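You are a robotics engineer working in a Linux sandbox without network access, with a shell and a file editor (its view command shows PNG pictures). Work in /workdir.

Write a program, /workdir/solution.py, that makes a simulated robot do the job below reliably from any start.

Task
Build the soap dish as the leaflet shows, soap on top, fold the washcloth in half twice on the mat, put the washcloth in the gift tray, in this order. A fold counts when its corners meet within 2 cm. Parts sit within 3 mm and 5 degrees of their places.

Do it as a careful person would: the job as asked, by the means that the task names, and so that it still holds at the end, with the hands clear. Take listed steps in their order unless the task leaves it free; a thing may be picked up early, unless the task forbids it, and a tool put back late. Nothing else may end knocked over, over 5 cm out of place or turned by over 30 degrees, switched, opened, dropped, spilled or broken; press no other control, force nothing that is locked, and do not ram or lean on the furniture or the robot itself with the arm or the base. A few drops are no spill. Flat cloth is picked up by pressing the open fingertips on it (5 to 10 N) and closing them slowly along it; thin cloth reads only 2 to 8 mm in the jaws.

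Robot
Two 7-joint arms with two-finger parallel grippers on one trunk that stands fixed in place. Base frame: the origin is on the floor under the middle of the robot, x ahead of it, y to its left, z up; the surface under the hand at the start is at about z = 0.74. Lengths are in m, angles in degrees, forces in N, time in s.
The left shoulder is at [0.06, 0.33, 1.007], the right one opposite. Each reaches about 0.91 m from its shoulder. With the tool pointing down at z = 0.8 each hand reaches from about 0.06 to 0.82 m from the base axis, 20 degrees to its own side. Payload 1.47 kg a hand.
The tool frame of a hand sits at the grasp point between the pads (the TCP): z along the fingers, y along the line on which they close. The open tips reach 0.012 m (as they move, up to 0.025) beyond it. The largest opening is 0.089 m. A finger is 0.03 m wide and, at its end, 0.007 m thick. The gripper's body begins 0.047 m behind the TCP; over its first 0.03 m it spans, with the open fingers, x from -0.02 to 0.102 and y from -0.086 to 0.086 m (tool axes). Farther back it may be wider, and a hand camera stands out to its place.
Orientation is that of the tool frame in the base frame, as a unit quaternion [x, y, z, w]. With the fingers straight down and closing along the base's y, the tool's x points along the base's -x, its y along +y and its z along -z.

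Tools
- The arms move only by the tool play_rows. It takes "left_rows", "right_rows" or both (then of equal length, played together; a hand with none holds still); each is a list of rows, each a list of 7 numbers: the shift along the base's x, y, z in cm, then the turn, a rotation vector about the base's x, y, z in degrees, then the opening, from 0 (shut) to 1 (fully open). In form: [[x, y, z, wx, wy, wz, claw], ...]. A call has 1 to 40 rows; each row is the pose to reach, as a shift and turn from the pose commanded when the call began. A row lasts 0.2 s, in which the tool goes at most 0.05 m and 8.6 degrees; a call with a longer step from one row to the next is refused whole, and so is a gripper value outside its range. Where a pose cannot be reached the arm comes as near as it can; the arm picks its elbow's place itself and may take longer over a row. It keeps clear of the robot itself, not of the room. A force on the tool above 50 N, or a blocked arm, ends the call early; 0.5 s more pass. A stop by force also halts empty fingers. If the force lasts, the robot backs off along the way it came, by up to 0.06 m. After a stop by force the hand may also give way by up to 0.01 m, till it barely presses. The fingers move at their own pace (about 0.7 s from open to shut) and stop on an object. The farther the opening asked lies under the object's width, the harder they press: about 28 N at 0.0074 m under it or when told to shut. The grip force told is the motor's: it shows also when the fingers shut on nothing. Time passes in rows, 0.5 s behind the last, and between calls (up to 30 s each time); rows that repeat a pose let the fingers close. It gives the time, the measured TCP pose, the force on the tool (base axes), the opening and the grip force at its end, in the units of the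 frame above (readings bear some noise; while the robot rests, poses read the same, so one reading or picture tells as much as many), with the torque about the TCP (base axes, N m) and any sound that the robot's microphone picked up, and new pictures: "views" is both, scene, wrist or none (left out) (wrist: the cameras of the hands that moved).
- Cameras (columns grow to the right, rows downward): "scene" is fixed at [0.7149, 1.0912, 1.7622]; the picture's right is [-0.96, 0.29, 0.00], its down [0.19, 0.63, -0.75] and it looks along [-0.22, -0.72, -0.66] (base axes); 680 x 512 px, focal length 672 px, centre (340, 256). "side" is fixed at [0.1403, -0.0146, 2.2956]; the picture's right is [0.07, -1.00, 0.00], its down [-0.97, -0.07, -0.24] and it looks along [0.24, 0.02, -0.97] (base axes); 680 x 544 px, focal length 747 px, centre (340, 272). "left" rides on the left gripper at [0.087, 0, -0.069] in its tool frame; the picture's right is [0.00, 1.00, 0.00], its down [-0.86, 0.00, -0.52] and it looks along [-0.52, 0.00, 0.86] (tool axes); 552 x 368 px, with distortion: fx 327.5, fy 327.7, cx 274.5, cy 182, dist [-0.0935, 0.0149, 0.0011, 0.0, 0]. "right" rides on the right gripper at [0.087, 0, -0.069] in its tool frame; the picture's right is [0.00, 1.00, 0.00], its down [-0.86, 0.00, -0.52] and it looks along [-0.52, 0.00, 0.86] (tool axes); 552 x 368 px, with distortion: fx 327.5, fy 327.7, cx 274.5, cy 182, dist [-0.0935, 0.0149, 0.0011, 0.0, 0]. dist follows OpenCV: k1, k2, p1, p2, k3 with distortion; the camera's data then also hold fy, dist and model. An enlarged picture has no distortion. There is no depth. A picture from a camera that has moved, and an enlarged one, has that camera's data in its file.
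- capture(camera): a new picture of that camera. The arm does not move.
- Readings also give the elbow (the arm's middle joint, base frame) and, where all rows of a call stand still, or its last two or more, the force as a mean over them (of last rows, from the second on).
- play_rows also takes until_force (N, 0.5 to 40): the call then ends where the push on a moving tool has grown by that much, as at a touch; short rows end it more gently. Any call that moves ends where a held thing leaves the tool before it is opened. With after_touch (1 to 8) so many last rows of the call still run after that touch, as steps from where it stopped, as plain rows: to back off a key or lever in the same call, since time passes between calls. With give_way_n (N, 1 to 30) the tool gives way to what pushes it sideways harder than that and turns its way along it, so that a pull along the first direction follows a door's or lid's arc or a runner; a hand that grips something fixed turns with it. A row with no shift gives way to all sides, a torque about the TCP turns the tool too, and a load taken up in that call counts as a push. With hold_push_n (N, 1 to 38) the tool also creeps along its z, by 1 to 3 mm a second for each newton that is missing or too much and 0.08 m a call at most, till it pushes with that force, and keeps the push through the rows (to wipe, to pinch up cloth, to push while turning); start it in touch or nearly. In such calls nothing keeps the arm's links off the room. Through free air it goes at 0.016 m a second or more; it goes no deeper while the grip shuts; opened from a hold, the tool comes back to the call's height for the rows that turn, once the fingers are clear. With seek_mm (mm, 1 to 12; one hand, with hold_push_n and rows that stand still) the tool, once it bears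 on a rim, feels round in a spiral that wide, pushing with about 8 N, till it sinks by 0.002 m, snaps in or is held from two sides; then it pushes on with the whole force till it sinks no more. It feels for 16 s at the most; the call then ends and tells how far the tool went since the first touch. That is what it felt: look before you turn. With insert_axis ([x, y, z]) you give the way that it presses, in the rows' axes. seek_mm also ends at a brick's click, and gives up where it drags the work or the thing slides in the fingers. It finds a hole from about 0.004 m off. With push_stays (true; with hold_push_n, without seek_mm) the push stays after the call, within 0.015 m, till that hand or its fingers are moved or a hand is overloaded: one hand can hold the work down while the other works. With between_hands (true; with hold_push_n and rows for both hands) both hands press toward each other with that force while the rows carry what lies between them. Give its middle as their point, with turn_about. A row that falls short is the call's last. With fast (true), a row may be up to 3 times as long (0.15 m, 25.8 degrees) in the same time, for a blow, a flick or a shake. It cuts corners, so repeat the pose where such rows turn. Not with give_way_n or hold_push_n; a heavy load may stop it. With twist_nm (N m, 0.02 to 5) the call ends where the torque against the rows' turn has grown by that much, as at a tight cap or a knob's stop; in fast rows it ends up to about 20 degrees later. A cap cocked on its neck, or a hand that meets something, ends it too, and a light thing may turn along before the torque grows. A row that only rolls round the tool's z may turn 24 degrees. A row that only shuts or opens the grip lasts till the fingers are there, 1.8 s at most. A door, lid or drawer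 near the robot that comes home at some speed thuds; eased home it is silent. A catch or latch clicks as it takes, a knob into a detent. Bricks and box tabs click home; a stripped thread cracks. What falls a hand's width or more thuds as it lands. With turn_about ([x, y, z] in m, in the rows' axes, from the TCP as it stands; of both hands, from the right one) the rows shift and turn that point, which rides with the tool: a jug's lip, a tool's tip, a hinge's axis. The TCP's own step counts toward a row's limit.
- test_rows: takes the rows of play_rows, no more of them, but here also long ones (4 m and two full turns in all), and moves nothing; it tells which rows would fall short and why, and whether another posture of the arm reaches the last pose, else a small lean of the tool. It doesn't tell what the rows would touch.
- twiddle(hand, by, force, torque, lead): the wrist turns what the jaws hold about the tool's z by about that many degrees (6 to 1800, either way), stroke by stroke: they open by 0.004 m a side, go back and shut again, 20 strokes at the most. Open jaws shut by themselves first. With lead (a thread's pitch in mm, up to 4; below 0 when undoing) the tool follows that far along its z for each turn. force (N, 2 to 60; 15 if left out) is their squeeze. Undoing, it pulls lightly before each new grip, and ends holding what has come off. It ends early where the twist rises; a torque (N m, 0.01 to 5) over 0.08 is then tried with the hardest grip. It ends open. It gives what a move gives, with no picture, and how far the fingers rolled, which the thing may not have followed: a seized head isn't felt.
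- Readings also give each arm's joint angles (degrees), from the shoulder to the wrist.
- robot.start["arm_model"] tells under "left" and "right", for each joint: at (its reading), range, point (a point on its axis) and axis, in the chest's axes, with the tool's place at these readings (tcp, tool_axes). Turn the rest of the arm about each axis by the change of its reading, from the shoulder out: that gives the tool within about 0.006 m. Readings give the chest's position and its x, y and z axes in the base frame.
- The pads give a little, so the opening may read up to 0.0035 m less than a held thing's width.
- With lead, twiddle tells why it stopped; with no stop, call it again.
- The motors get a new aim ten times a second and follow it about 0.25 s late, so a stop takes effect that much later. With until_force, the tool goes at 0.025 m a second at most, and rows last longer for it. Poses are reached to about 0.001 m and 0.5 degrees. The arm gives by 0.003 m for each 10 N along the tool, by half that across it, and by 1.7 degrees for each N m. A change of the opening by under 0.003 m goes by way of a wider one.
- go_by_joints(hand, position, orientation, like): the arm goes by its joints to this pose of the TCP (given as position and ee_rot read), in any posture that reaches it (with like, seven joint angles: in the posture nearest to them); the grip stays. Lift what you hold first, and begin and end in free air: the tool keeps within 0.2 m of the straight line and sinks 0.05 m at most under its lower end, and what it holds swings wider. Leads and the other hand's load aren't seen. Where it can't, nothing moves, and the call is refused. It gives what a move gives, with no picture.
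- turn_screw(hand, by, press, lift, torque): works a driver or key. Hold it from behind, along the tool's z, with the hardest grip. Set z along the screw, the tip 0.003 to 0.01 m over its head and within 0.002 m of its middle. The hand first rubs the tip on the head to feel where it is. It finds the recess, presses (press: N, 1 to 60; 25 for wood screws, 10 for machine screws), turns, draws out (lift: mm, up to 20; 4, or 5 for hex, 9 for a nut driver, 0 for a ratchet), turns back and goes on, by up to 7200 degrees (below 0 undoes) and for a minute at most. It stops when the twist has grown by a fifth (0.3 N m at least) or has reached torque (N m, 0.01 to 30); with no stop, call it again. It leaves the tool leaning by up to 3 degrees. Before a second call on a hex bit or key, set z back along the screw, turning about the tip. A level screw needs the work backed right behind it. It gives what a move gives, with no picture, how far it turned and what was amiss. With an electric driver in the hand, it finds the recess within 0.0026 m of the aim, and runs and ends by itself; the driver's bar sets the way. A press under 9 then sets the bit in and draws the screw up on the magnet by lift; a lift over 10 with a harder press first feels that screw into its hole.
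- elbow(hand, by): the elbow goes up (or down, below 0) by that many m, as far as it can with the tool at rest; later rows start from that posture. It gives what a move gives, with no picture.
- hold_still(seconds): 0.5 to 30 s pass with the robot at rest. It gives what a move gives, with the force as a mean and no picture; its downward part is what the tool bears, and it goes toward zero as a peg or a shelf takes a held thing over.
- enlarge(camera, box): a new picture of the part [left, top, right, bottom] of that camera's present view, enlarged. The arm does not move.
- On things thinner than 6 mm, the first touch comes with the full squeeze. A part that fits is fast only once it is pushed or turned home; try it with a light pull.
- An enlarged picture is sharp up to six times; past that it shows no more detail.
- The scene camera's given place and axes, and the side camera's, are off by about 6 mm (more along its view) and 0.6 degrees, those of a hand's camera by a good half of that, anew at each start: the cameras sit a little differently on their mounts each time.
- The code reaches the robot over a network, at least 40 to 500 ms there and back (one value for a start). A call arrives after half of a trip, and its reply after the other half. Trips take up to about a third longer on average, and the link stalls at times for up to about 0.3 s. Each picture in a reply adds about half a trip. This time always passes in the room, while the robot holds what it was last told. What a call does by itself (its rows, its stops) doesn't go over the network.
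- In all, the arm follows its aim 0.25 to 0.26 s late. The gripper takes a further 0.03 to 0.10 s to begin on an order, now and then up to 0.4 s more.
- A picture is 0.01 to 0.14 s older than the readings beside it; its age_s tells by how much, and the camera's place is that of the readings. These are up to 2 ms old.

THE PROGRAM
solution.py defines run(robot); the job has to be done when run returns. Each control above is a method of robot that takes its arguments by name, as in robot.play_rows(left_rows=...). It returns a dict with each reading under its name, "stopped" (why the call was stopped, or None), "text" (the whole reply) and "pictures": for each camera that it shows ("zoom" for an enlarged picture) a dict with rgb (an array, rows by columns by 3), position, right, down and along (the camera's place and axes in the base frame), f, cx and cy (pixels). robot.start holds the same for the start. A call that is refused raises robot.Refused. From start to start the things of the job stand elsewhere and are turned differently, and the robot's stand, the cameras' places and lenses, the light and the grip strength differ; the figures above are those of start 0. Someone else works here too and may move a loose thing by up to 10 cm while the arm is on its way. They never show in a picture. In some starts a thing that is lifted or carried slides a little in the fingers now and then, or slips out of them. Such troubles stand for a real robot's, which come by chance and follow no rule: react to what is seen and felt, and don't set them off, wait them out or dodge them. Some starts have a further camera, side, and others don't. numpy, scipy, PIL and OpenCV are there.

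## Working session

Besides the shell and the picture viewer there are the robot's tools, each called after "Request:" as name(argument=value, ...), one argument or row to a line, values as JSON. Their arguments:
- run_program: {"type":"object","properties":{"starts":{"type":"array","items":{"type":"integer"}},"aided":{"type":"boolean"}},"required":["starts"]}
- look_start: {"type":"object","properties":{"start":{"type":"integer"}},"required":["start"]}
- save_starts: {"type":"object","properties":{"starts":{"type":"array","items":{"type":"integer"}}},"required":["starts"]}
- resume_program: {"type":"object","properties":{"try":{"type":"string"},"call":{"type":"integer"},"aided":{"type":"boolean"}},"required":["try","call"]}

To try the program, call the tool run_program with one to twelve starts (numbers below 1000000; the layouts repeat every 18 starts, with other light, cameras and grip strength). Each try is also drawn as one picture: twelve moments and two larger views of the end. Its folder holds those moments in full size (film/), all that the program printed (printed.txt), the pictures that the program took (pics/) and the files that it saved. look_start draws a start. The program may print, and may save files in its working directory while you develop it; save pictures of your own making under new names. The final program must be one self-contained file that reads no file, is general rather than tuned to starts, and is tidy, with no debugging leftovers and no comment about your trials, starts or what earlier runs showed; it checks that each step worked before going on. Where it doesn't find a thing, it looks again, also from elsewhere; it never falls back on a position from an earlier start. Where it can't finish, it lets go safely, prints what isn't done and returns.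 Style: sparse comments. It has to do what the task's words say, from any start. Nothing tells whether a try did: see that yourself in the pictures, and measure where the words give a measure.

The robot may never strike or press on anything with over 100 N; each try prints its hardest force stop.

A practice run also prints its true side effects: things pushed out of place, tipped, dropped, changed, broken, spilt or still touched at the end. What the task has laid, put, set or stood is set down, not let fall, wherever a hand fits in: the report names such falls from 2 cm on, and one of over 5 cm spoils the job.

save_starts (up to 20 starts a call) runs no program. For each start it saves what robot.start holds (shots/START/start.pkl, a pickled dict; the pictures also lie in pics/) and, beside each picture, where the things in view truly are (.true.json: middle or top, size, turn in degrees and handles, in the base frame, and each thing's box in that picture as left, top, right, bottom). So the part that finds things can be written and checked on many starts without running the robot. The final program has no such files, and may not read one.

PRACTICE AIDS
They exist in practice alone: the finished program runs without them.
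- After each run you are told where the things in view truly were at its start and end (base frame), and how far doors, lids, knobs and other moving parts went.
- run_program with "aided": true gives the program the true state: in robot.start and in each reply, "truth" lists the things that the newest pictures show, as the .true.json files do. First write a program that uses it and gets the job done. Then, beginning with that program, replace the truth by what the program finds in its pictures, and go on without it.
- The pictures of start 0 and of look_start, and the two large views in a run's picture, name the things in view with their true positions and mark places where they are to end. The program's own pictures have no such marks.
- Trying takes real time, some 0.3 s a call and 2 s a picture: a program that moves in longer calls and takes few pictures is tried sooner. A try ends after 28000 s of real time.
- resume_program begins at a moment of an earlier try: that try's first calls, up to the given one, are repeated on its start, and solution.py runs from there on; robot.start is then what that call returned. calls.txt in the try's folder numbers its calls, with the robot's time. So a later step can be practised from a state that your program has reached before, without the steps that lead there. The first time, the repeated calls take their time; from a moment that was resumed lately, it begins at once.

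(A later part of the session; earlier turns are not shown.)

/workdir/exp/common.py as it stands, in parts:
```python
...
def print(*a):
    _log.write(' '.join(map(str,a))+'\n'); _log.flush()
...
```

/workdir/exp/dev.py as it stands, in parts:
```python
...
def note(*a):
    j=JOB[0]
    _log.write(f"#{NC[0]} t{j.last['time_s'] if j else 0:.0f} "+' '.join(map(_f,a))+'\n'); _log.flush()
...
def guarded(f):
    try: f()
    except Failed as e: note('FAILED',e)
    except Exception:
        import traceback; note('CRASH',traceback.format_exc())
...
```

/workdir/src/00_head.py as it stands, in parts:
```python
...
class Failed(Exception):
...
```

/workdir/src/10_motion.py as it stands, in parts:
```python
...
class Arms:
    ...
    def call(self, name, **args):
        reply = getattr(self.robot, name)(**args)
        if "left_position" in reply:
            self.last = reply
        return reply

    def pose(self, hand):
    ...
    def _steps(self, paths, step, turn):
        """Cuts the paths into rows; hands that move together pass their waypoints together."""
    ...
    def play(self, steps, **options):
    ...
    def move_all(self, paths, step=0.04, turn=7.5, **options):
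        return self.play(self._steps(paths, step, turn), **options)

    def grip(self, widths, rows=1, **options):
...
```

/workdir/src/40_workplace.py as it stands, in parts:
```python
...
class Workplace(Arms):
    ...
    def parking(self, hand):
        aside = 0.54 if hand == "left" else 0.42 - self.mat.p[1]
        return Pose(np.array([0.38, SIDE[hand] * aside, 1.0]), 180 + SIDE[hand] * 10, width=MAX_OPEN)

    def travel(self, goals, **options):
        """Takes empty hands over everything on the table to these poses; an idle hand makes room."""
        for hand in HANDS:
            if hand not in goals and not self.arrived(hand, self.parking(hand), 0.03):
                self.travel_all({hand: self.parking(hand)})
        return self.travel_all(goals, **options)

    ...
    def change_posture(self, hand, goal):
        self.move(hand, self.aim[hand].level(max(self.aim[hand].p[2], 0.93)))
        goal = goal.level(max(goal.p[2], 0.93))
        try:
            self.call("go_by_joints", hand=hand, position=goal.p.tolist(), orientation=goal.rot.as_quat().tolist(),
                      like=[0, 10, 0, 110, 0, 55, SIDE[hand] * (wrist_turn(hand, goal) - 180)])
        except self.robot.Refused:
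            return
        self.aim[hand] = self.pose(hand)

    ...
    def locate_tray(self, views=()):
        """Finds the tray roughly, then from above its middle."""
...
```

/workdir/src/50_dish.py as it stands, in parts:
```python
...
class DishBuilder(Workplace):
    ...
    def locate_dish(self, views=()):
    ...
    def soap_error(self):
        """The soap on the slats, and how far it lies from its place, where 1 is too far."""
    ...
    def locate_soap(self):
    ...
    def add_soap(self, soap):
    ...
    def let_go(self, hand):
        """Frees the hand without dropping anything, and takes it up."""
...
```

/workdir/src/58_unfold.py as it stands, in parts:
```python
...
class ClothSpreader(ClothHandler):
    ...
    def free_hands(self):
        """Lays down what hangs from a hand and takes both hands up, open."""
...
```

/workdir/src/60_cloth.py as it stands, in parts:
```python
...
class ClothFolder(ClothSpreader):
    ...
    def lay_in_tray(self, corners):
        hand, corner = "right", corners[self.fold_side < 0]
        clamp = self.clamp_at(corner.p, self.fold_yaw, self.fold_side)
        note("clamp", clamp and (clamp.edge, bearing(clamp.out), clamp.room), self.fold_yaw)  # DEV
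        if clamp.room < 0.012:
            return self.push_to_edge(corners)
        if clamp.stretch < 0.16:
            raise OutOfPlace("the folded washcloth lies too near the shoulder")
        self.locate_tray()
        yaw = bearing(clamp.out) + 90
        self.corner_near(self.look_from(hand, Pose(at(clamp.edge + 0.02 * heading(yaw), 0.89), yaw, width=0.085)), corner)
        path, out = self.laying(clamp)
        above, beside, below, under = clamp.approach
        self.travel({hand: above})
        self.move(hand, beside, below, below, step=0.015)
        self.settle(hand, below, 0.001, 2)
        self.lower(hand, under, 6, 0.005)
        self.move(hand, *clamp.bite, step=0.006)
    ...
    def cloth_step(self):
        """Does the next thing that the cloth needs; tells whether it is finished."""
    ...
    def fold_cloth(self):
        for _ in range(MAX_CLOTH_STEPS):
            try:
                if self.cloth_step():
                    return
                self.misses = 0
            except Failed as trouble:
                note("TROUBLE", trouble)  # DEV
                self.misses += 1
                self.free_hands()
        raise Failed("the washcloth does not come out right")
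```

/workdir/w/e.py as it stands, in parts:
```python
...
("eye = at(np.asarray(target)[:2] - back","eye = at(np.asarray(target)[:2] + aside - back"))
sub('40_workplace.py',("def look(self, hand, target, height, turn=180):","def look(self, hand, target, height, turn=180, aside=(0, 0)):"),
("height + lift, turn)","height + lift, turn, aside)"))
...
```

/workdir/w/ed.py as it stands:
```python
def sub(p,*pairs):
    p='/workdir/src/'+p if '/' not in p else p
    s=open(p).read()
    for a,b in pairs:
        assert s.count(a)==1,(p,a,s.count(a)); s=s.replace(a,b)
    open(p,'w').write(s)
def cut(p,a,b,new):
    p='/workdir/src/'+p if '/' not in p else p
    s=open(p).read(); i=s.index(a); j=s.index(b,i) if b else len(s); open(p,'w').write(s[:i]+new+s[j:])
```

```bash
cd /workdir && cat src/50_dish.py; cat exp/c1.py build.py
```

```text
# ---------------------------------------------------------------- the soap dish

CARRY_Z = 0.781
MAX_TROUBLES = 8
PITCHES = (0, -8, 8, -16, 16, -22, 22, -30, -38)
SLAT_GRIP, TIPPED_GRIP, SOAP_GRIP = 0.0085, 0.007, 0.02


def grip_pose(spot, yaw, pitch, depth, width=None):
    """Fingertips that deep under the spot, pitched in their own plane."""
    pose = Pose(spot.p - UP * (depth - 0.011 * abs(math.sin(math.radians(pitch)))), yaw, tuple(heading(yaw) * pitch), width)
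    return pose.shifted(-0.025 * pose.axes[:, 2])


def held_ends(size):
    """The edges of a held box that the hand's camera sees: near top, near foot, far top."""
    edges = rim(rectangle(grown(size, -0.0003)), -0.0003, 0.001)
    near, far = (edges[(edges[:, 3] * side > 0.5) & (np.abs(edges[:, 1]) < size[1] / 2 - 0.002)] for side in (-1, 1))
    return near, near * [1, 1, 1, -1, 1, 1] - [0, 0, size[2] - 0.0006, 0, 0, 0], far


@dataclass
class Load:
    """A box in the fingers: the middle of its top face and its axes, in the tool's frame."""
    size: tuple
    p: np.ndarray
    axes: np.ndarray

    @staticmethod
    def taken(size, spot, pose):
        p = (spot.p - pose.p) @ pose.axes
        return Load(size, p * [1, 0, 1], pose.axes.T @ Spot(spot.p, pose.yaw).frame[1])

    def frame(self, pose):
        return pose.p + pose.axes @ self.p, pose.axes @ self.axes

    def spot(self, pose):
        p, axes = self.frame(pose)
        return Spot(p, bearing(axes[:, 0]))

    def pose_at(self, spot, roll=0):
        axes = spot.frame[1] @ Rotation.from_euler("x", roll, degrees=True).as_matrix() @ self.axes.T
        return Pose.of(spot.p - axes @ self.p, Rotation.from_matrix(axes))

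    def slid(self, x=0.0, y=0.0, z=0.0, pitch=0.0):
        return Load(self.size, self.p + self.axes @ [x, y, z], self.axes @ Rotation.from_euler("y", pitch, degrees=True).as_matrix())

    def seen(self, view, pose, xs, zs, pitches, ends=3):
        """The likeliest of these slides in the fingers, going by the box's ends in the picture."""
        slides = np.array(list(itertools.product(xs, zs, pitches)))
        merit = -0.06 * np.linalg.norm(slides / [0.001, 0.001, 1.0], axis=1)
        turns = Rotation.from_euler("y", slides[:, 2:], degrees=True).as_matrix()
        origin, axes = self.frame(pose)
        for edge in held_ends(self.size)[:ends]:
            points = origin + (np.einsum("nij,mj->nmi", turns, edge[:, :3]) + slides[:, None, [0, 0, 1]] * [1, 0, 1]) @ axes.T
            pixels = view.project(points)
            below, above = (view.sample(view.log, pixels + [0, step]) for step in (1, -1))
            merit += np.sqrt(np.minimum(np.linalg.norm(np.median(below - above, axis=1), axis=-1) / 0.3, 2))
        x, z, pitch = slides[merit.argmax()]
        note("held", ends, round(x * 1000, 1), round(z * 1000, 1), pitch, round(merit.max(), 2), "prior", self.p * 1000)  # DEV
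        return self.slid(x, 0, z, pitch), merit.max()

    def as_taken(self, view, pose):
        load, merit = self.seen(view, pose, np.linspace(-0.005, 0.005, 41), (0, 0.001, 0.002, 0.003), range(-5, 6))
        return load if merit > 2.2 else None

    def sunk(self, view, pose):
        return self.seen(view, pose, (0,), (0, -0.003, -0.0045, -0.006, -0.0075), (0,), ends=2)[0]


class DishBuilder(Workplace):
    def __init__(self, robot):
        super().__init__(robot)
        self.dish = None
        self.filled = set()
        self.covered = self.doubtful = False
        self.held = {}
        self.slats = []
        self.cloth_points = np.zeros((0, 2))

    def pocket(self, k):
        return Spot(self.dish.point(POCKETS[k], 0, SLAT[2] - POCKET_DEPTH), self.dish.yaw + 90)

    def soap_place(self):
        return Spot(self.dish.point(0, 0, SLAT[2] - POCKET_DEPTH + SOAP[2]), self.dish.yaw)

    def floor_under(self, xy):
        if self.tray.outside(xy, TRAY) < 0:
            return self.dish.p[2] - DISH[2]
        return float(np.interp(self.mat.outside(xy, MAT), [-0.02, 0.02], [MAT_Z, TABLE_Z]))

    def refit_dish(self, view, span=0.004, hidden_by=()):
        boxes = [(self.pocket(k), SLAT) for k in self.filled]
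        tops = [rim(rectangle(SLAT[1::-1], (POCKETS[k], 0)), SLAT[2] - POCKET_DEPTH, 0.004) for k in self.filled]
        shape = in_sight(view, np.concatenate([in_sight(view, DISH_RIM, self.dish, boxes), *tops]), self.dish, hidden_by)
        dish = refine(view, shape, self.dish, span, span * 400, 1e-5)
        note("dish", dish)  # DEV
        if dish.score < (0.3 if dist(dish.p, self.dish.p) < 0.002 else 0.45):
            self.doubtful = True
            raise Failed("the dish is not where it was")
        self.dish = dish

    def slat_in(self, view, k):
        """Whether a slat lies in that pocket, as far as the picture shows."""
        pocket = self.pocket(k)
        slat, _ = fit_spot([view], SLAT_RIM, pocket, reaches=(3, 2))
        top, *gaps = np.median(view.sample(view.log[..., 1], view.project(
            [[pocket.point(x, y) for x in np.linspace(-0.04, 0.04, 21)] for y in (0, -0.011, 0.011)])), axis=1)
        gap = min(gaps)
        off = max(dist(slat.point(x), pocket.point(x)) for x in (-0.044, 0.044))
        note("slat_in", k, round(slat.score, 2), round(off * 1000, 1), round(float(top - gap), 2))  # DEV
        return slat.score > 0.55 and off < 0.002 and top > gap + 0.12

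    def inspect_dish(self):
        """Looks from both ends of the dish, so that a slat that sits too high shows."""
        seen = []
        for end in (0.08, -0.08):
            view = self.look("right", self.dish.p, 0.27, aside=end * heading(self.dish.yaw))
            self.refit_dish(view, 0.015)
            seen.append({k for k in range(len(POCKETS)) if self.slat_in(view, k)})
        self.filled = seen[0] & seen[1]

    def locate_dish(self, views=()):
        self.locate_tray(views)
        self.doubtful = False
        guess = dish_in(self.tray)
        if self.dish:
            self.dish = replace(guess, p=at(guess.p, self.dish.p[2]), yaw=self.dish.yaw + wrap(guess.yaw - self.dish.yaw, 180))
            if not self.covered:
                self.inspect_dish()
        else:
            self.dish = self.calibrate("right", self.round_views("right", guess, 0.865), DISH_RIM, guess, 0.008, 0.022)
            if not self.dish:
                raise Failed("the dish is not in its compartment")

    def note_slats(self, view):
        """Replaces what was known of the slats and the cloth by what this view shows."""
        found = find_slats(view, self.mat, self.tray, self.mat.p, (0.3, 0.62), 0.0025)
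        ends = [np.array([s.point(0.05), s.point(-0.05)]) for s in self.slats]
        self.slats = [s for s, e in zip(self.slats, ends) if not view.sees(e, 12).all()]
        for slat in found:
            same = [s for s in self.slats if s.outside(slat.p, SLAT) < 0.008]
            if all(slat.score > s.score for s in same):
                self.slats = [s for s in self.slats if all(s is not q for q in same)] + [slat]
        plan = Plan(view, self.mat.p, (0.4, 0.62), 0.755, 0.005)
        old = self.cloth_points[~view.sees(np.c_[self.cloth_points, np.full(len(self.cloth_points), plan.z)])]
        self.cloth_points = np.r_[old, plan.points[(plan.green > 0.5) & (plan.points[..., 0] > self.mat.p[0] - 0.2)][:, :2]]

    def locate_slats(self):
        self.slats = []
        for hand, offset in (("left", (-0.02, 0.33)), ("right", (-0.02, -0.05)), ("left", (-0.08, 0.15)), ("left", (0.1, 0.42)), ("right", (0, -0.35))):
            self.note_slats(self.look(hand, self.mat.point(*offset), 0.48))
            if sum(s.score > 0.75 for s in self.slats) >= len(POCKETS) - len(self.filled):
                break
        note("slats", self.slats)  # DEV

    def grips(self, hand, spot, depth, pitch):
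        poses = (grip_pose(spot, spot.yaw + flip, pitch, depth) for flip in (0, 180))
        return [p for p in poses if self.feasible(hand, p) and self.feasible(hand, p.level(CRUISE))]

    def least_pitch(self, hand, spot, depth):
        return next((abs(pitch) for pitch in PITCHES if self.grips(hand, spot, depth, pitch)), 99)

    def plan_carry(self, hand, spot, target, depth, most=99):
        """Poses to take a thing up and to set it down, with the same pitch of the hand and the least turning."""
        for pitch in (pitch for pitch in PITCHES if abs(pitch) <= most):
            pairs = list(itertools.product(self.grips(hand, spot, depth, pitch), self.grips(hand, target, depth, pitch)))
            if pairs:
                return min(pairs, key=lambda pair: abs(wrist_turn(hand, pair[0]) - wrist_turn(hand, pair[1]))
                           + 0.3 * sum(abs(wrist_turn(hand, p) - 180) for p in pair))
        return None

    def sight(self, hand, slat, grasp, depth):
        """Hovers over a slat until it lies where the hand expects it; gives its place, the grasp and the view."""
        pitch = float(np.dot(grasp.lean, heading(grasp.yaw)))
        for _ in range(4):
            view = self.look_from(hand, grasp.raised(0.065, width=0.07))
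            found = self.find_slat(view, slat)
            note("sight", slat, found)  # DEV
            if not found:
                break
            steady = dist(found.p, slat.p) < 0.015 and abs(wrap(found.yaw - slat.yaw, 180)) < 12
            slat = found
            grasp = grip_pose(slat, grasp.yaw + wrap(slat.yaw - grasp.yaw, 180), pitch, depth)
            if not self.feasible(hand, grasp):
                break
            if steady:
                return replace(slat, yaw=grasp.yaw), grasp, view
        raise Failed("a slat is not where it was")

    def take(self, hand, spot, size, grasp, width, leeway=0.003):
        self.move(hand, grasp.raised(0.035, width=width), grasp.raised(0.02))
        if self.lower(hand, grasp, step=0.005) and self.pose(hand).p[2] > grasp.p[2] + leeway:
            raise Failed("something is in the fingers' way")
        self.settle(hand, grasp.level(max(grasp.p[2], self.pose(hand).p[2] - 0.001)), 0.001, 2)
        self.move(hand, *[replace(self.aim[hand], width=w) for w in (size[1] + 0.008, size[1] + 0.002, size[1] - 0.004, 0, 0)], views="wrist")
        note("took", self.opening(hand))  # DEV
        if abs(self.opening(hand) - size[1] + 0.0005) > leeway:
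            raise Failed("the grip missed")
        return Load.taken(size, spot, self.pose(hand))

    def holds(self, hand, load):
        self.held[hand] = load
        if self.opening(hand) < load.size[1] - 0.004:
            del self.held[hand]
            self.doubtful = self.doubtful or self.tray.outside(self.pose(hand).p, TRAY) < 0.06
            raise Failed("a part slipped out of the fingers")

    def carry(self, hand, load, goal, **options):
        """Carries the load low over the table to that pose."""
        self.raise_elbow(hand)
        now = self.aim[hand]
        way = np.linspace(now.p[:2], goal.p[:2], 30)
        over_cloth = len(self.cloth_points) and np.linalg.norm(way[:, None] - self.cloth_points, axis=-1).min() < 0.045
        below = now.p[2] - load.frame(now)[0][2] + load.size[2]
        z = max(below + (0.803 if over_cloth else CARRY_Z), goal.p[2])
        for path, more in (([now.level(z, width=None), goal.level(z)], {"step": 0.035}), ([goal, goal], {"step": 0.01, **options})):
            reply = self.move(hand, *path, **more)
            self.holds(hand, load)
            if reply["stopped"] or not self.arrived(hand, path[-1], 0.015):
                note("carry", reply["stopped"], self.pose(hand), path[-1], self.last[hand + "_joint angles"])  # DEV
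                raise Failed("the arm was held up while carrying")
        return reply

    def release(self, hand, load):
        self.held.pop(hand, None)
        self.grip({hand: load.size[1] + 0.0055}, rows=2)
        self.move(hand, self.aim[hand].raised(0.05), step=0.015)

    def set_down(self, hand, load, spot):
        goal = load.pose_at(spot)
        self.carry(hand, load, goal.raised(0.012))
        self.lower(hand, goal.raised(-0.006), 5, 0.003)
        self.release(hand, load)

    def free_spots(self):
        """Places for a slat on the mat, clear of other things, the handiest first."""
        for x, y, yaw in itertools.product((-0.11, -0.06, 0, 0.05), (0, 0.05, 0.1, -0.05, 0.13, -0.1), (90, 45, 135, 0)):
            spot = Spot(self.mat.point(x, y, SLAT[2]), yaw, size=SLAT)
            line = np.array([spot.point(t) for t in np.linspace(-0.044, 0.044, 7)])
            if (self.tray.outside(line, TRAY).min() > 0.045 and all(s.outside(line, SLAT).min() > 0.04 for s in self.slats)
                    and (spot.outside(self.cloth_points, SLAT) > 0.04).all()):
                yield spot

    def find_slat(self, view, near):
        """The slat nearest to that place, upright or tipped on its side."""
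        found = [s for s in find_slats(view, self.mat, self.tray, near.p, 0.1, 0.0015) if dist(s.p, near.p) < 0.05]
        if not found:
            return None
        rough = min(found, key=lambda s: dist(s.p, near.p) - 0.03 * s.score)
        floor = self.floor_under(rough.p)
        upright, tipped = (replace(refine(view, shape, replace(rough, p=at(rough.p, floor + size[2])), 0.007, 6, 0.0003), size=size)
                           for shape, size in ((SLAT_RIM, SLAT), (TIPPED_RIM, TIPPED_SLAT)))
        note("upright/tipped", rough, upright, tipped)  # DEV
        slat = tipped if tipped.score > upright.score + 0.05 else upright
        return slat if slat.score > 0.4 else None

    def take_slat(self, hand, slat, grasp):
        pads = np.array([slat.point(x + slat.local(grasp.p)[0], y * slat.size[1]) for x in (-0.015, 0, 0.015) for y in (-0.5, 0.5)])
        room = min([s.outside(pads, SLAT).min() for s in self.slats] + [abs(self.tray.outside(pads, TRAY)).min()])
        load = self.take(hand, slat, slat.size, grasp, slat.size[1] + float(np.clip(room - 0.007, 0.007, 0.024)))
        load = load.as_taken(self.view(hand, self.last), self.pose(hand))
        if not load:
            raise Failed("a slat lies badly in the fingers")
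        return load

    def uncover(self, hand, slat, grasp, view):
        """Draws a slat out by its bare end if the cloth is in the fingers' way; gives its new place."""
        xs = np.arange(-0.044, 0.045, 0.004)
        cloth = view.sample(view.green, view.project([[slat.point(x, y, -0.004) for x in xs] for y in np.linspace(-0.018, 0.018, 7)])) > 0.5
        if not (cloth[3].any() or cloth[:, np.abs(xs) < 0.021].any()):
            return None
        bare, way = max((0.004 * cloth.any(0)[::-way].argmax(), way) for way in (1, -1))
        note("uncover", bare, way)  # DEV
        out = at(heading(slat.yaw) * way, 0)
        load = self.take(hand, slat, slat.size, grasp.shifted(out * min(0.064 - bare, 0.048)), slat.size[1] + 0.012)
        self.move(hand, self.aim[hand].raised(0.002), self.aim[hand].shifted(out * (0.105 - bare) + UP * 0.002), step=0.012)
        self.release(hand, load)
        return replace(slat, p=slat.p + out * (0.105 - bare))

    def stand_up(self, hand, slat, grasp):
        """Passes a tipped slat by its ends to the other hand, which is at a right angle; gives that hand's load."""
        grasp = grasp.shifted(at(heading(grasp.yaw) * -0.022, 0))
        load = self.take_slat(hand, slat, grasp)
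        taker, middle = other(hand), Spot(np.array([0.5, np.clip(self.mat.p[1], -0.1, 0.05), 0.808]), 180)
        self.carry(hand, load, load.pose_at(middle))
        self.move(hand, load.pose_at(middle, SIDE[hand] * 45), step=0.02)
        self.holds(hand, load)
        top, axes = load.frame(self.pose(hand))
        centre = top - axes[:, 2] * TIPPED_SLAT[2] / 2
        axes = axes @ Rotation.from_euler("x", -SIDE[hand] * 90, degrees=True).as_matrix()
        passed = Load.taken(SLAT, Spot(np.zeros(3), 180), grip_pose(Spot(np.array([-0.023, 0, 0]), 180), 180, 0, SLAT_GRIP))
        tool = axes @ passed.axes.T
        meet = replace(Pose.of(centre + axes[:, 2] * SLAT[2] / 2 - tool @ passed.p, Rotation.from_matrix(tool)), width=0.03)
        self.travel_all({taker: meet.shifted(-0.06 * tool[:, 2])})
        if self.lower(taker, meet):
            raise Failed("the hands met badly")
        self.settle(taker, meet, 0.0007, 2)
        self.move(taker, *[replace(self.aim[taker], width=w) for w in (0.02, 0.014, 0.008, 0, 0)])
        self.holds(taker, passed)
        self.held.pop(hand)
        self.grip({hand: 0.03}, rows=2)
        self.move(hand, self.aim[hand].shifted(-0.07 * self.aim[hand].axes[:, 2]), step=0.015)
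        self.travel_all({hand: self.parking(hand)})
        self.move(taker, passed.pose_at(middle), step=0.02)
        return taker, passed

    def pass_on(self, hand, load, pocket):
        """Sets the slat down where the right hand can take it on to its pocket."""
        for spot in self.free_spots():
            if self.plan_carry("right", spot, pocket, SLAT_GRIP, self.least_pitch("right", pocket, SLAT_GRIP)):
                ways = [way for way in (spot, replace(spot, yaw=spot.yaw + 180)) if self.feasible(hand, load.pose_at(way))]
                if ways:
                    self.set_down(hand, load, min(ways, key=lambda way: abs(wrist_turn(hand, load.pose_at(way)) - 180)))
                    return spot
        raise Failed("there is no room to pass a slat on")

    def fetch(self, slat, pocket):
        """Gets the slat into the right hand, by way of the mat where need be; gives the load and its heading."""
        for _ in range(6):
            plan = slat.size == SLAT and self.plan_carry("right", slat, pocket, SLAT_GRIP, self.least_pitch("right", pocket, SLAT_GRIP))
            depth = SLAT_GRIP if slat.size == SLAT else TIPPED_GRIP
            hand = "right" if plan else min(HANDS, key=lambda h: self.least_pitch(h, slat, depth) + dist(slat.p, SHOULDER[h]))
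            grasps = plan or self.plan_carry(hand, slat, slat, depth)
            if not grasps:
                raise Failed("a slat is out of reach")
            size, (slat, grasp, view) = slat.size, self.sight(hand, slat, grasps[0], depth)
            drawn = self.uncover(hand, slat, grasp, view)
            if drawn or slat.size != size:
                slat = drawn or slat
                continue
            if plan:
                return self.take_slat(hand, slat, grasp), plan[1].yaw
            hand, load = (hand, self.take_slat(hand, slat, grasp)) if size == SLAT else self.stand_up(hand, slat, grasp)
            slat = self.pass_on(hand, load, pocket)
        raise Failed("a slat does not get to the right hand")

    def insert(self, hand, goal):
        """Lowers the slat; where it bears on the rim, rubs it round lightly. Tells whether it is home."""
        for gap in (0.006, 0.004):
            self.close_in(hand, goal.raised(POCKET_DEPTH + gap))
        self.lower(hand, self.aim[hand].raised(-POCKET_DEPTH - 0.008), 4, 0.0015)
        note("touch", np.round((self.pose(hand).p - goal.p) * 1000, 1), self.force(hand))  # DEV
        for radius in (0.0014, 0.0026):
            if not 0.0028 < self.pose(hand).p[2] - goal.p[2] < POCKET_DEPTH + 0.005:
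                break
            start, turns = self.aim[hand], np.sqrt(np.linspace(0.02, 1, 24))
            spiral = [start.shifted(at(heading(720 * t) * radius * t, 0)) for t in turns]
            self.move(hand, *spiral, start, start, hold_push_n=2.5, insert_axis=[0, 0, -1])
            note("rub", np.round((self.pose(hand).p - goal.p) * 1000, 1), self.force(hand))  # DEV
        return self.pose(hand).p[2] - goal.p[2] < 0.0056

    def seat(self, k, taken, yaw):
        hand, load = "right", taken

        def place():
            return replace(self.pocket(k), yaw=yaw + wrap(self.pocket(k).yaw - yaw, 180))

        for _ in range(2):
            view = self.view(hand, self.carry(hand, load, load.pose_at(place()).raised(POCKET_DEPTH + 0.01), views="wrist"))
            load = taken.sunk(view, self.pose(hand))
            self.refit_dish(view, hidden_by=[(load.spot(self.pose(hand)), load.size)])
            home = self.insert(hand, load.pose_at(place()))
            self.holds(hand, load)
            if home:
                break
        else:
            self.doubtful = True
            raise Failed("a slat does not go into its pocket")
        self.release(hand, load)
        aside = at(heading(self.dish.yaw) * -0.06 * np.sign(POCKETS[k]), 0.035)
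        self.filled.add(k)
        view = self.view(hand, self.move(hand, *[self.aim[hand].shifted(aside, width=0.07)] * 2, views="wrist"))
        self.refit_dish(view)
        if not self.slat_in(view, k):
            self.doubtful = True
            raise Failed("a slat does not sit in its pocket")

    def clear_stray(self):
        """Takes a slat that lies loose in the tray back to the mat."""
        hand, seated = "right", [self.pocket(k) for k in self.filled]
        stray = max((find_stray(self.look(hand, self.tray.point(x), 0.3), self.tray, seated) for x in (DISH_BAY, BIG_BAY)), key=lambda s: s.score)
        note("stray", stray)  # DEV
        if stray.score < 0.85:
            return
        views = [self.look(hand, stray.p, 0.22, aside=aside * perp(heading(stray.yaw))) for aside in (0.04, -0.04)]
        stray = measure_stray(views, stray)
        note("stray", stray, stray.size)  # DEV
        grasps = self.plan_carry(hand, stray, stray, TIPPED_GRIP)
        if grasps:
            self.doubtful = True
            self.travel({hand: grasps[0].raised(0.065, width=0.03)})
            self.take(hand, stray, stray.size, grasps[0], stray.size[1] + 0.009, leeway=0.006)
            load = Load.taken(SLAT if self.opening(hand) < 0.0145 else TIPPED_SLAT, stray, self.pose(hand))
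            self.pass_on(hand, load, self.pocket(0))

    def add_slat(self):
        missing = [k for k in range(len(POCKETS)) if k not in self.filled]
        k = max(missing, key=lambda k: self.pocket(k).p @ unit(self.dish.p - SHOULDER["left"]))
        if not self.slats:
            self.locate_slats()
            if len(self.slats) < len(missing):
                self.clear_stray()
                if self.doubtful:
                    return
        if not self.slats:
            self.doubtful = True
            raise Failed("a slat is nowhere to be seen")
        likely = sorted(self.slats, key=lambda s: -s.score)[:len(missing)]
        slat = min(likely, key=lambda s: dist(s.p, self.dish.p) - min(s.score, 0.9) + (s.outside(self.cloth_points, SLAT) < 0.005).any())
        self.slats = [s for s in self.slats if s is not slat]
        self.seat(k, *self.fetch(slat, self.pocket(k)))

    def soap_error(self):
        """The soap on the slats, and how far it lies from its place, where 1 is too far."""
        view = self.look("right", self.dish.p, 0.24)
        soap = find_soap(view, self.dish.p, 0.11, self.soap_place().p[2])
        if not soap or self.dish.outside(soap.p, DISH) > 0:
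            return None, None
        self.refit_dish(view, 0.01, [(soap, SOAP)])
        note("soap", soap, self.dish.local(soap.p) * 1000, wrap(soap.yaw - self.dish.yaw, 180))  # DEV
        return soap, max(dist(soap.p, self.dish.p) / 0.0018, abs(wrap(soap.yaw - self.dish.yaw, 180)) / 3)

    def locate_soap(self):
        for target in (self.tray.point(BIG_BAY), self.tray.p, *(self.mat.point(x, y) for y in (-0.4, -0.2, 0) for x in (-0.1, 0.1))):
            for _ in range(3):
                soap = find_soap(self.look("right", target, 0.25), target, 0.15, self.floor_under(target) + SOAP[2])
                if not soap:
                    break
                if dist(soap.p, target) < 0.025:
                    return soap
                target = soap.p
        raise Failed("the soap is nowhere to be seen")

    def add_soap(self, soap):
        hand, plan = "right", self.plan_carry("right", soap, self.soap_place(), SOAP_GRIP)
        if not plan:
            raise Failed("the soap is out of reach")
        self.travel({hand: plan[0].raised(0.065, width=0.072)})
        load = self.take(hand, soap, SOAP, plan[0], 0.072)

        def goal():
            return load.pose_at(replace(self.soap_place(), yaw=plan[1].yaw + wrap(self.dish.yaw - plan[1].yaw, 180)))

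        view = self.view(hand, self.carry(hand, load, goal().raised(0.012), views="wrist"))
        self.refit_dish(view, hidden_by=[(load.spot(self.pose(hand)), load.size)])
        for gap in (0.008, 0.006):
            self.close_in(hand, goal().raised(gap))
        self.lower(hand, self.aim[hand].raised(-0.011), 4, 0.002)
        self.held.pop(hand)
        self.grip({hand: 0.06}, rows=2)
        self.move(hand, self.aim[hand].raised(0.003, width=0.07), self.aim[hand].raised(0.06, width=0.07), step=0.02)

    def put_back(self, hand):
        """Sets what the hand holds down in a safe place."""
        load = self.held[hand]
        if load.size == SOAP:
            self.set_down(hand, load, Spot(at(self.tray.point(BIG_BAY), self.floor_under(self.tray.p) + SOAP[2]), self.aim[hand].yaw))
        else:
            self.pass_on(hand, load, self.pocket(0))

    def let_go(self, hand):
        """Frees the hand without dropping anything, and takes it up."""
        try:
            if hand in self.held:
                self.put_back(hand)
        except Failed:
            if self.held.pop(hand, None):
                self.doubtful = True
                self.lower(hand, self.aim[hand].level(0.765), 5)
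        self.grip({hand: max(self.width[hand], min(self.opening(hand) + 0.008, MAX_OPEN))})
        self.move(hand, self.aim[hand].level(max(self.aim[hand].p[2], CRUISE)))

    def build_step(self):
        """Does the next thing that the dish needs; tells whether it is finished."""
        if self.doubtful:
            self.locate_dish()
            self.slats = []
        if len(self.filled) < len(POCKETS):
            self.add_slat()
            return False
        if not self.covered:
            self.inspect_dish()
            self.covered = len(self.filled) == len(POCKETS)
            if self.covered:
                self.add_soap(self.locate_soap())
            return False
        soap, error = self.soap_error()
        if not soap:
            self.covered = False
        elif error > 1:
            self.add_soap(soap)
        return bool(soap and error <= 1)

    def build_dish(self):
        views = self.locate_mat()
        self.calibrate_left(views["left"])
        self.locate_dish(views["left"] + views["right"])
        troubles = 0
        for _ in range(24):
            try:
                if self.build_step():
                    return
            except Failed as trouble:
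                note("TROUBLE", trouble)  # DEV
                for hand in HANDS:
                    self.let_go(hand)
                self.slats, troubles = [], troubles + 1
                if troubles > MAX_TROUBLES:
                    raise
        raise Failed("the dish does not come out right")
def run(robot):
    j=ClothFolder(robot)
    def f():
        j.build_dish(); note('DISH DONE'); keep(j,'state.pkl'); j.fold_cloth(); note('ALL DONE')
    guarded(f)
import sys,glob
parts=[open(f).read().strip('\n') for f in sorted(glob.glob('/workdir/src/*.py'))]
final='--final' in sys.argv
parts+=[open(f).read().strip('\n') for f in sys.argv[1:] if f!='--final']
src='\n\n\n'.join(parts)+'\n'
if final: src=''.join(l for l in src.splitlines(True) if '# DEV' not in l)
compile(src,'solution.py','exec')
open('/workdir/solution.py','w').write(src)
print(len(src.splitlines()),'lines')
```

```bash
cd /workdir && python3 - <<'E'
exec(open('w/ed.py').read())
sub('10_motion.py',('''        reply = getattr(self.robot, name)(**args)
''','''        try:
            reply = getattr(self.robot, name)(**args)
        except self.robot.Refused as why:
            raise Failed(f"the robot refused a move: {why}") from why
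'''),('''        return self.play(self._steps(paths, step, turn), **options)
''','''        if not all(map(all, paths.values())):
            raise Failed("a place is out of reach")
        return self.play(self._steps(paths, step, turn), **options)
'''))
sub('40_workplace.py',('        except self.robot.Refused:\n','        except Failed:\n'))
sub('60_cloth.py',('        self.locate_tray()\n','        self.locate_dish()\n'),
('''            try:
                if self.cloth_step():''','''            try:
                if self.misses:
                    self.free_hands()
                if self.cloth_step():'''),
('''                self.misses += 1
                self.free_hands()
''','''                self.misses += 1
'''))
open('src/70_run.py','w').write('''# ---------------------------------------------------------------- the whole job

class Job(ClothFolder):
    def check_dish(self):
        """Makes sure that the soap has stayed in its place, and sets it right if not."""
        for _ in range(4):
            try:
                soap, error = self.soap_error()
                if soap and error < 1.55:
                    return
                self.add_soap(soap or self.locate_soap())
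            except Failed as trouble:
                note("TROUBLE", trouble)  # DEV
                self.let_go("right")
                self.locate_dish()
        raise Failed("the soap does not stay in its place")

    def stand_clear(self):
        for hand in list(self.held):
            self.let_go(hand)
        self.free_hands()
        if self.mat:
            self.travel({})


def run(robot):
    job = Job(robot)
    steps = [("building the soap dish", job.build_dish),
             ("folding the washcloth and laying it in the tray", job.fold_cloth),
             ("the last check of the dish", job.check_dish)]
    try:
        while steps:
            steps[0][1]()
            note("DISH DONE" if len(steps) == 3 else "STEP DONE")  # DEV
            del steps[0]
        print("All done.")
        note("ALL DONE")  # DEV
    except Failed as trouble:
        print(f"Stopped, as {trouble}. Not done: {'; '.join(name for name, _ in steps)}.")
        note("FAILED", trouble)  # DEV
    try:
        job.stand_clear()
    except Failed as trouble:
        print(f"The hands are not parked, as {trouble}.")
''')
open('exp/c1.py','w').write('''_run=run
def run(robot): guarded(lambda: _run(robot))
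''')
E
grep -n "def travel_all" -A8 src/40_workplace.py; cat w/cl.sh; cat src/20_camera.py | sed -n 1,121p
```

```text
45:    def travel_all(self, goals, **options):
46-        for attempt in range(3):
47-            paths = {}
48-            for hand, goal in goals.items():
49-                self.raise_elbow(hand)
50-                now = self.aim[hand]
51-                floor = CRUISE if dist(now.p, goal.p) > 0.03 or abs(wrap(now.yaw - goal.yaw)) > 20 else 0
52-                paths[hand] = [now.level(max(now.p[2], floor), width=None), goal.level(max(goal.p[2], floor)), goal, goal]
53-            reply = self.move_all(paths, step=0.07, turn=20, fast=True, **options)
#!/bin/bash
# cloth log digest: cl.sh RUN...
for r in "$@"; do echo "== $r"; sed -n '/DISH DONE/,$p' /workdir/runs/$r/log.txt | grep -E "STATE|TROUBLE|REOPEN|FAILED|CRASH|STOP|DONE|SOUND|short|draw |File|Error" | cut -c1-${W:-170}; done
# ---------------------------------------------------------------- pictures

CAMERA_AT = np.array([0.087, 0.0, -0.069])
CAMERA_TILT = 31.2


class View:
    """A picture with its camera; mount is the correction (shift, turn) to the camera's stated place."""

    def __init__(self, picture, mount, cast, width):
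        self.rgb = np.ascontiguousarray(picture["rgb"])
        self.stated = np.array(picture["position"], float), Rotation.from_matrix(
            np.array([picture["right"], picture["down"], picture["along"]], float).T).as_matrix()
        self.k = np.array([[picture["f"], 0, picture["cx"]], [0, picture.get("fy", picture["f"]), picture["cy"]], [0, 0, 1]])
        self.dist = np.array(picture.get("dist", np.zeros(5)), float)
        self.log = cv2.GaussianBlur(np.log(self.rgb.astype(np.float32) + 25), (0, 0), 0.6)
        self.remount(mount)
        self.clear = np.ones(self.rgb.shape[:2], np.uint8)
        self._mask_fingers(width)
        smooth = cv2.GaussianBlur(self.rgb.astype(np.float32), (0, 0), 0.7)
        red, yellow = np.moveaxis(chroma(smooth) - cast, -1, 0)
        self.warm = ramp(red + yellow, 0.1, 0.24) * ramp(red, -0.1, -0.04) * ramp(smooth[..., 0], 30, 50)
        self.green = ramp(yellow - red, 0.14, 0.28) * ramp(-red, 0.07, 0.14) * ramp(smooth[..., 1], 15, 30)
        self.bright = ramp(smooth[..., 1], 115, 165)

    def remount(self, mount):
        origin, axes = self.stated
        self.origin = origin + axes @ mount[:3]
        self.axes = axes @ Rotation.from_rotvec(mount[3:]).as_matrix()

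    def _mask_fingers(self, width):
        turn = Rotation.from_euler("y", -CAMERA_TILT, degrees=True).apply([[0, 1, 0], [-1, 0, 0], [0, 0, 1]])
        for side in (-1, 1):
            for near, far, thick in ((tip_length(width) + 0.002, -0.018, 0.012), (-0.018, -0.04, 0.03)):
                box = np.array(list(itertools.product((-0.018, 0.018), side * (width / 2 + np.array([-0.003, thick])), (near, far))))
                px = self._pixels((box - CAMERA_AT) @ turn.T)
                cv2.fillConvexPoly(self.clear, cv2.convexHull(px.astype(np.int32)), 0)

    def _pixels(self, q):
        depth = np.maximum(q[..., 2], 1e-3)
        x, y = np.clip(q[..., 0] / depth, -2, 2), np.clip(q[..., 1] / depth, -2, 2)
        k1, k2, p1, p2, k3 = self.dist
        r = x * x + y * y
        s = 1 + r * (k1 + r * (k2 + r * k3))
        u = x * s + 2 * p1 * x * y + p2 * (r + 2 * x * x)
        v = y * s + p1 * (r + 2 * y * y) + 2 * p2 * x * y
        return np.stack([self.k[0, 0] * u + self.k[0, 2], self.k[1, 1] * v + self.k[1, 2]], -1) - 0.5

    def project(self, points):
        return self._pixels((np.asarray(points, float) - self.origin) @ self.axes)

    def sample(self, image, pixels):
        px = np.asarray(pixels, np.float32)
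        return cv2.remap(image, px[..., 0], px[..., 1], cv2.INTER_LINEAR, borderValue=0)

    def sees(self, points, margin=3):
        u, v = np.moveaxis(np.rint(self.project(points)).astype(int), -1, 0)
        rows, cols = self.clear.shape
        inside = (u >= margin) & (u < cols - margin) & (v >= margin) & (v < rows - margin)
        return inside & (self.clear[np.clip(v, 0, rows - 1), np.clip(u, 0, cols - 1)] > 0)


class Plan:
    """A view drawn on a level plane; columns run along x, rows along y."""

    def __init__(self, view, centre, half, z, cell=0.001):
        self.view, self.cell, self.z = view, cell, z
        half = np.broadcast_to(half, 2)
        self.corner = np.asarray(centre)[:2] - half
        x, y = np.meshgrid(*(self.corner[i] + cell * np.arange(int(2 * half[i] / cell)) for i in range(2)))
        self.points = np.stack([x, y, np.full_like(x, z)], -1)
        self.pixels = view.project(self.points)
        self.seen = view.sees(self.points)
        self.warm, self.green, bright = (self.sample(image) for image in (view.warm, view.green, view.bright))
        grey = np.maximum(self.seen - self.warm - self.green, 0)
        self.pale, self.dark = grey * bright, grey * (1 - bright)

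    def sample(self, image):
        return self.view.sample(np.float32(image), self.pixels) * self.seen

    def xy(self, cells):
        return self.corner + np.asarray(cells, float) * self.cell

    def cells(self, xy):
        return (np.asarray(xy)[..., :2] - self.corner) / self.cell


def chroma(rgb):
    """Logs of red over green and of green over blue."""
    log = np.log(rgb.astype(np.float32) + 2)
    return log[..., :2] - log[..., 1:]


def cast_of(rgb):
    """The chroma that this camera gives to grey."""
    rgb = cv2.blur(rgb, (5, 5))[::3, ::3].reshape(-1, 3)
    tints, cast = chroma(rgb[(rgb.max(1) < 250) & (rgb[:, 1] > 50)]), np.array([0, 0.03])
    for radius in (0.2, 0.12, 0.09, 0.09):
        near = tints[np.linalg.norm(tints - cast, axis=1) < radius]
        cast = np.median(near, 0) if len(near) else cast
    return cast


def ramp(x, low, high):
    return np.clip((x - low) / (high - low), 0, 1).astype(np.float32)


def viewing_pose(hand, target, height, turn=180, aside=(0, 0)):
    """A pose whose camera looks down on the target, as steeply as the arm's reach allows."""
    az = azimuth(hand, target)
    for back in np.arange(0, 0.4, 0.02):
        eye = at(np.asarray(target)[:2] + aside - back * heading(az), target[2] + height)
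        sight = unit(target - eye)
        up = at(-heading(az + turn), 0)
        up = unit(up - sight * (up @ sight))
        axes = Rotation.from_matrix(np.array([up, np.cross(sight, up), sight]).T) * Rotation.from_euler(
            "y", CAMERA_TILT - 8, degrees=True)
        pose = Pose.of(eye - axes.apply(CAMERA_AT), axes)
        if stretch(hand, pose) < 0.62:
            break
    return pose
```

```bash
cd /workdir && python3 - <<'E'
exec(open('w/ed.py').read())
sub('70_run.py',('self.travel({})','self.travel({"right": self.parking("right")})'))
E
python3 build.py exp/dev.py exp/c1.py && python3 w/undef.py
```

```text
2179 lines
undefined {}
self attrs set()
unused ['load_state', 'variant', 'save_state'] ['T0']
```

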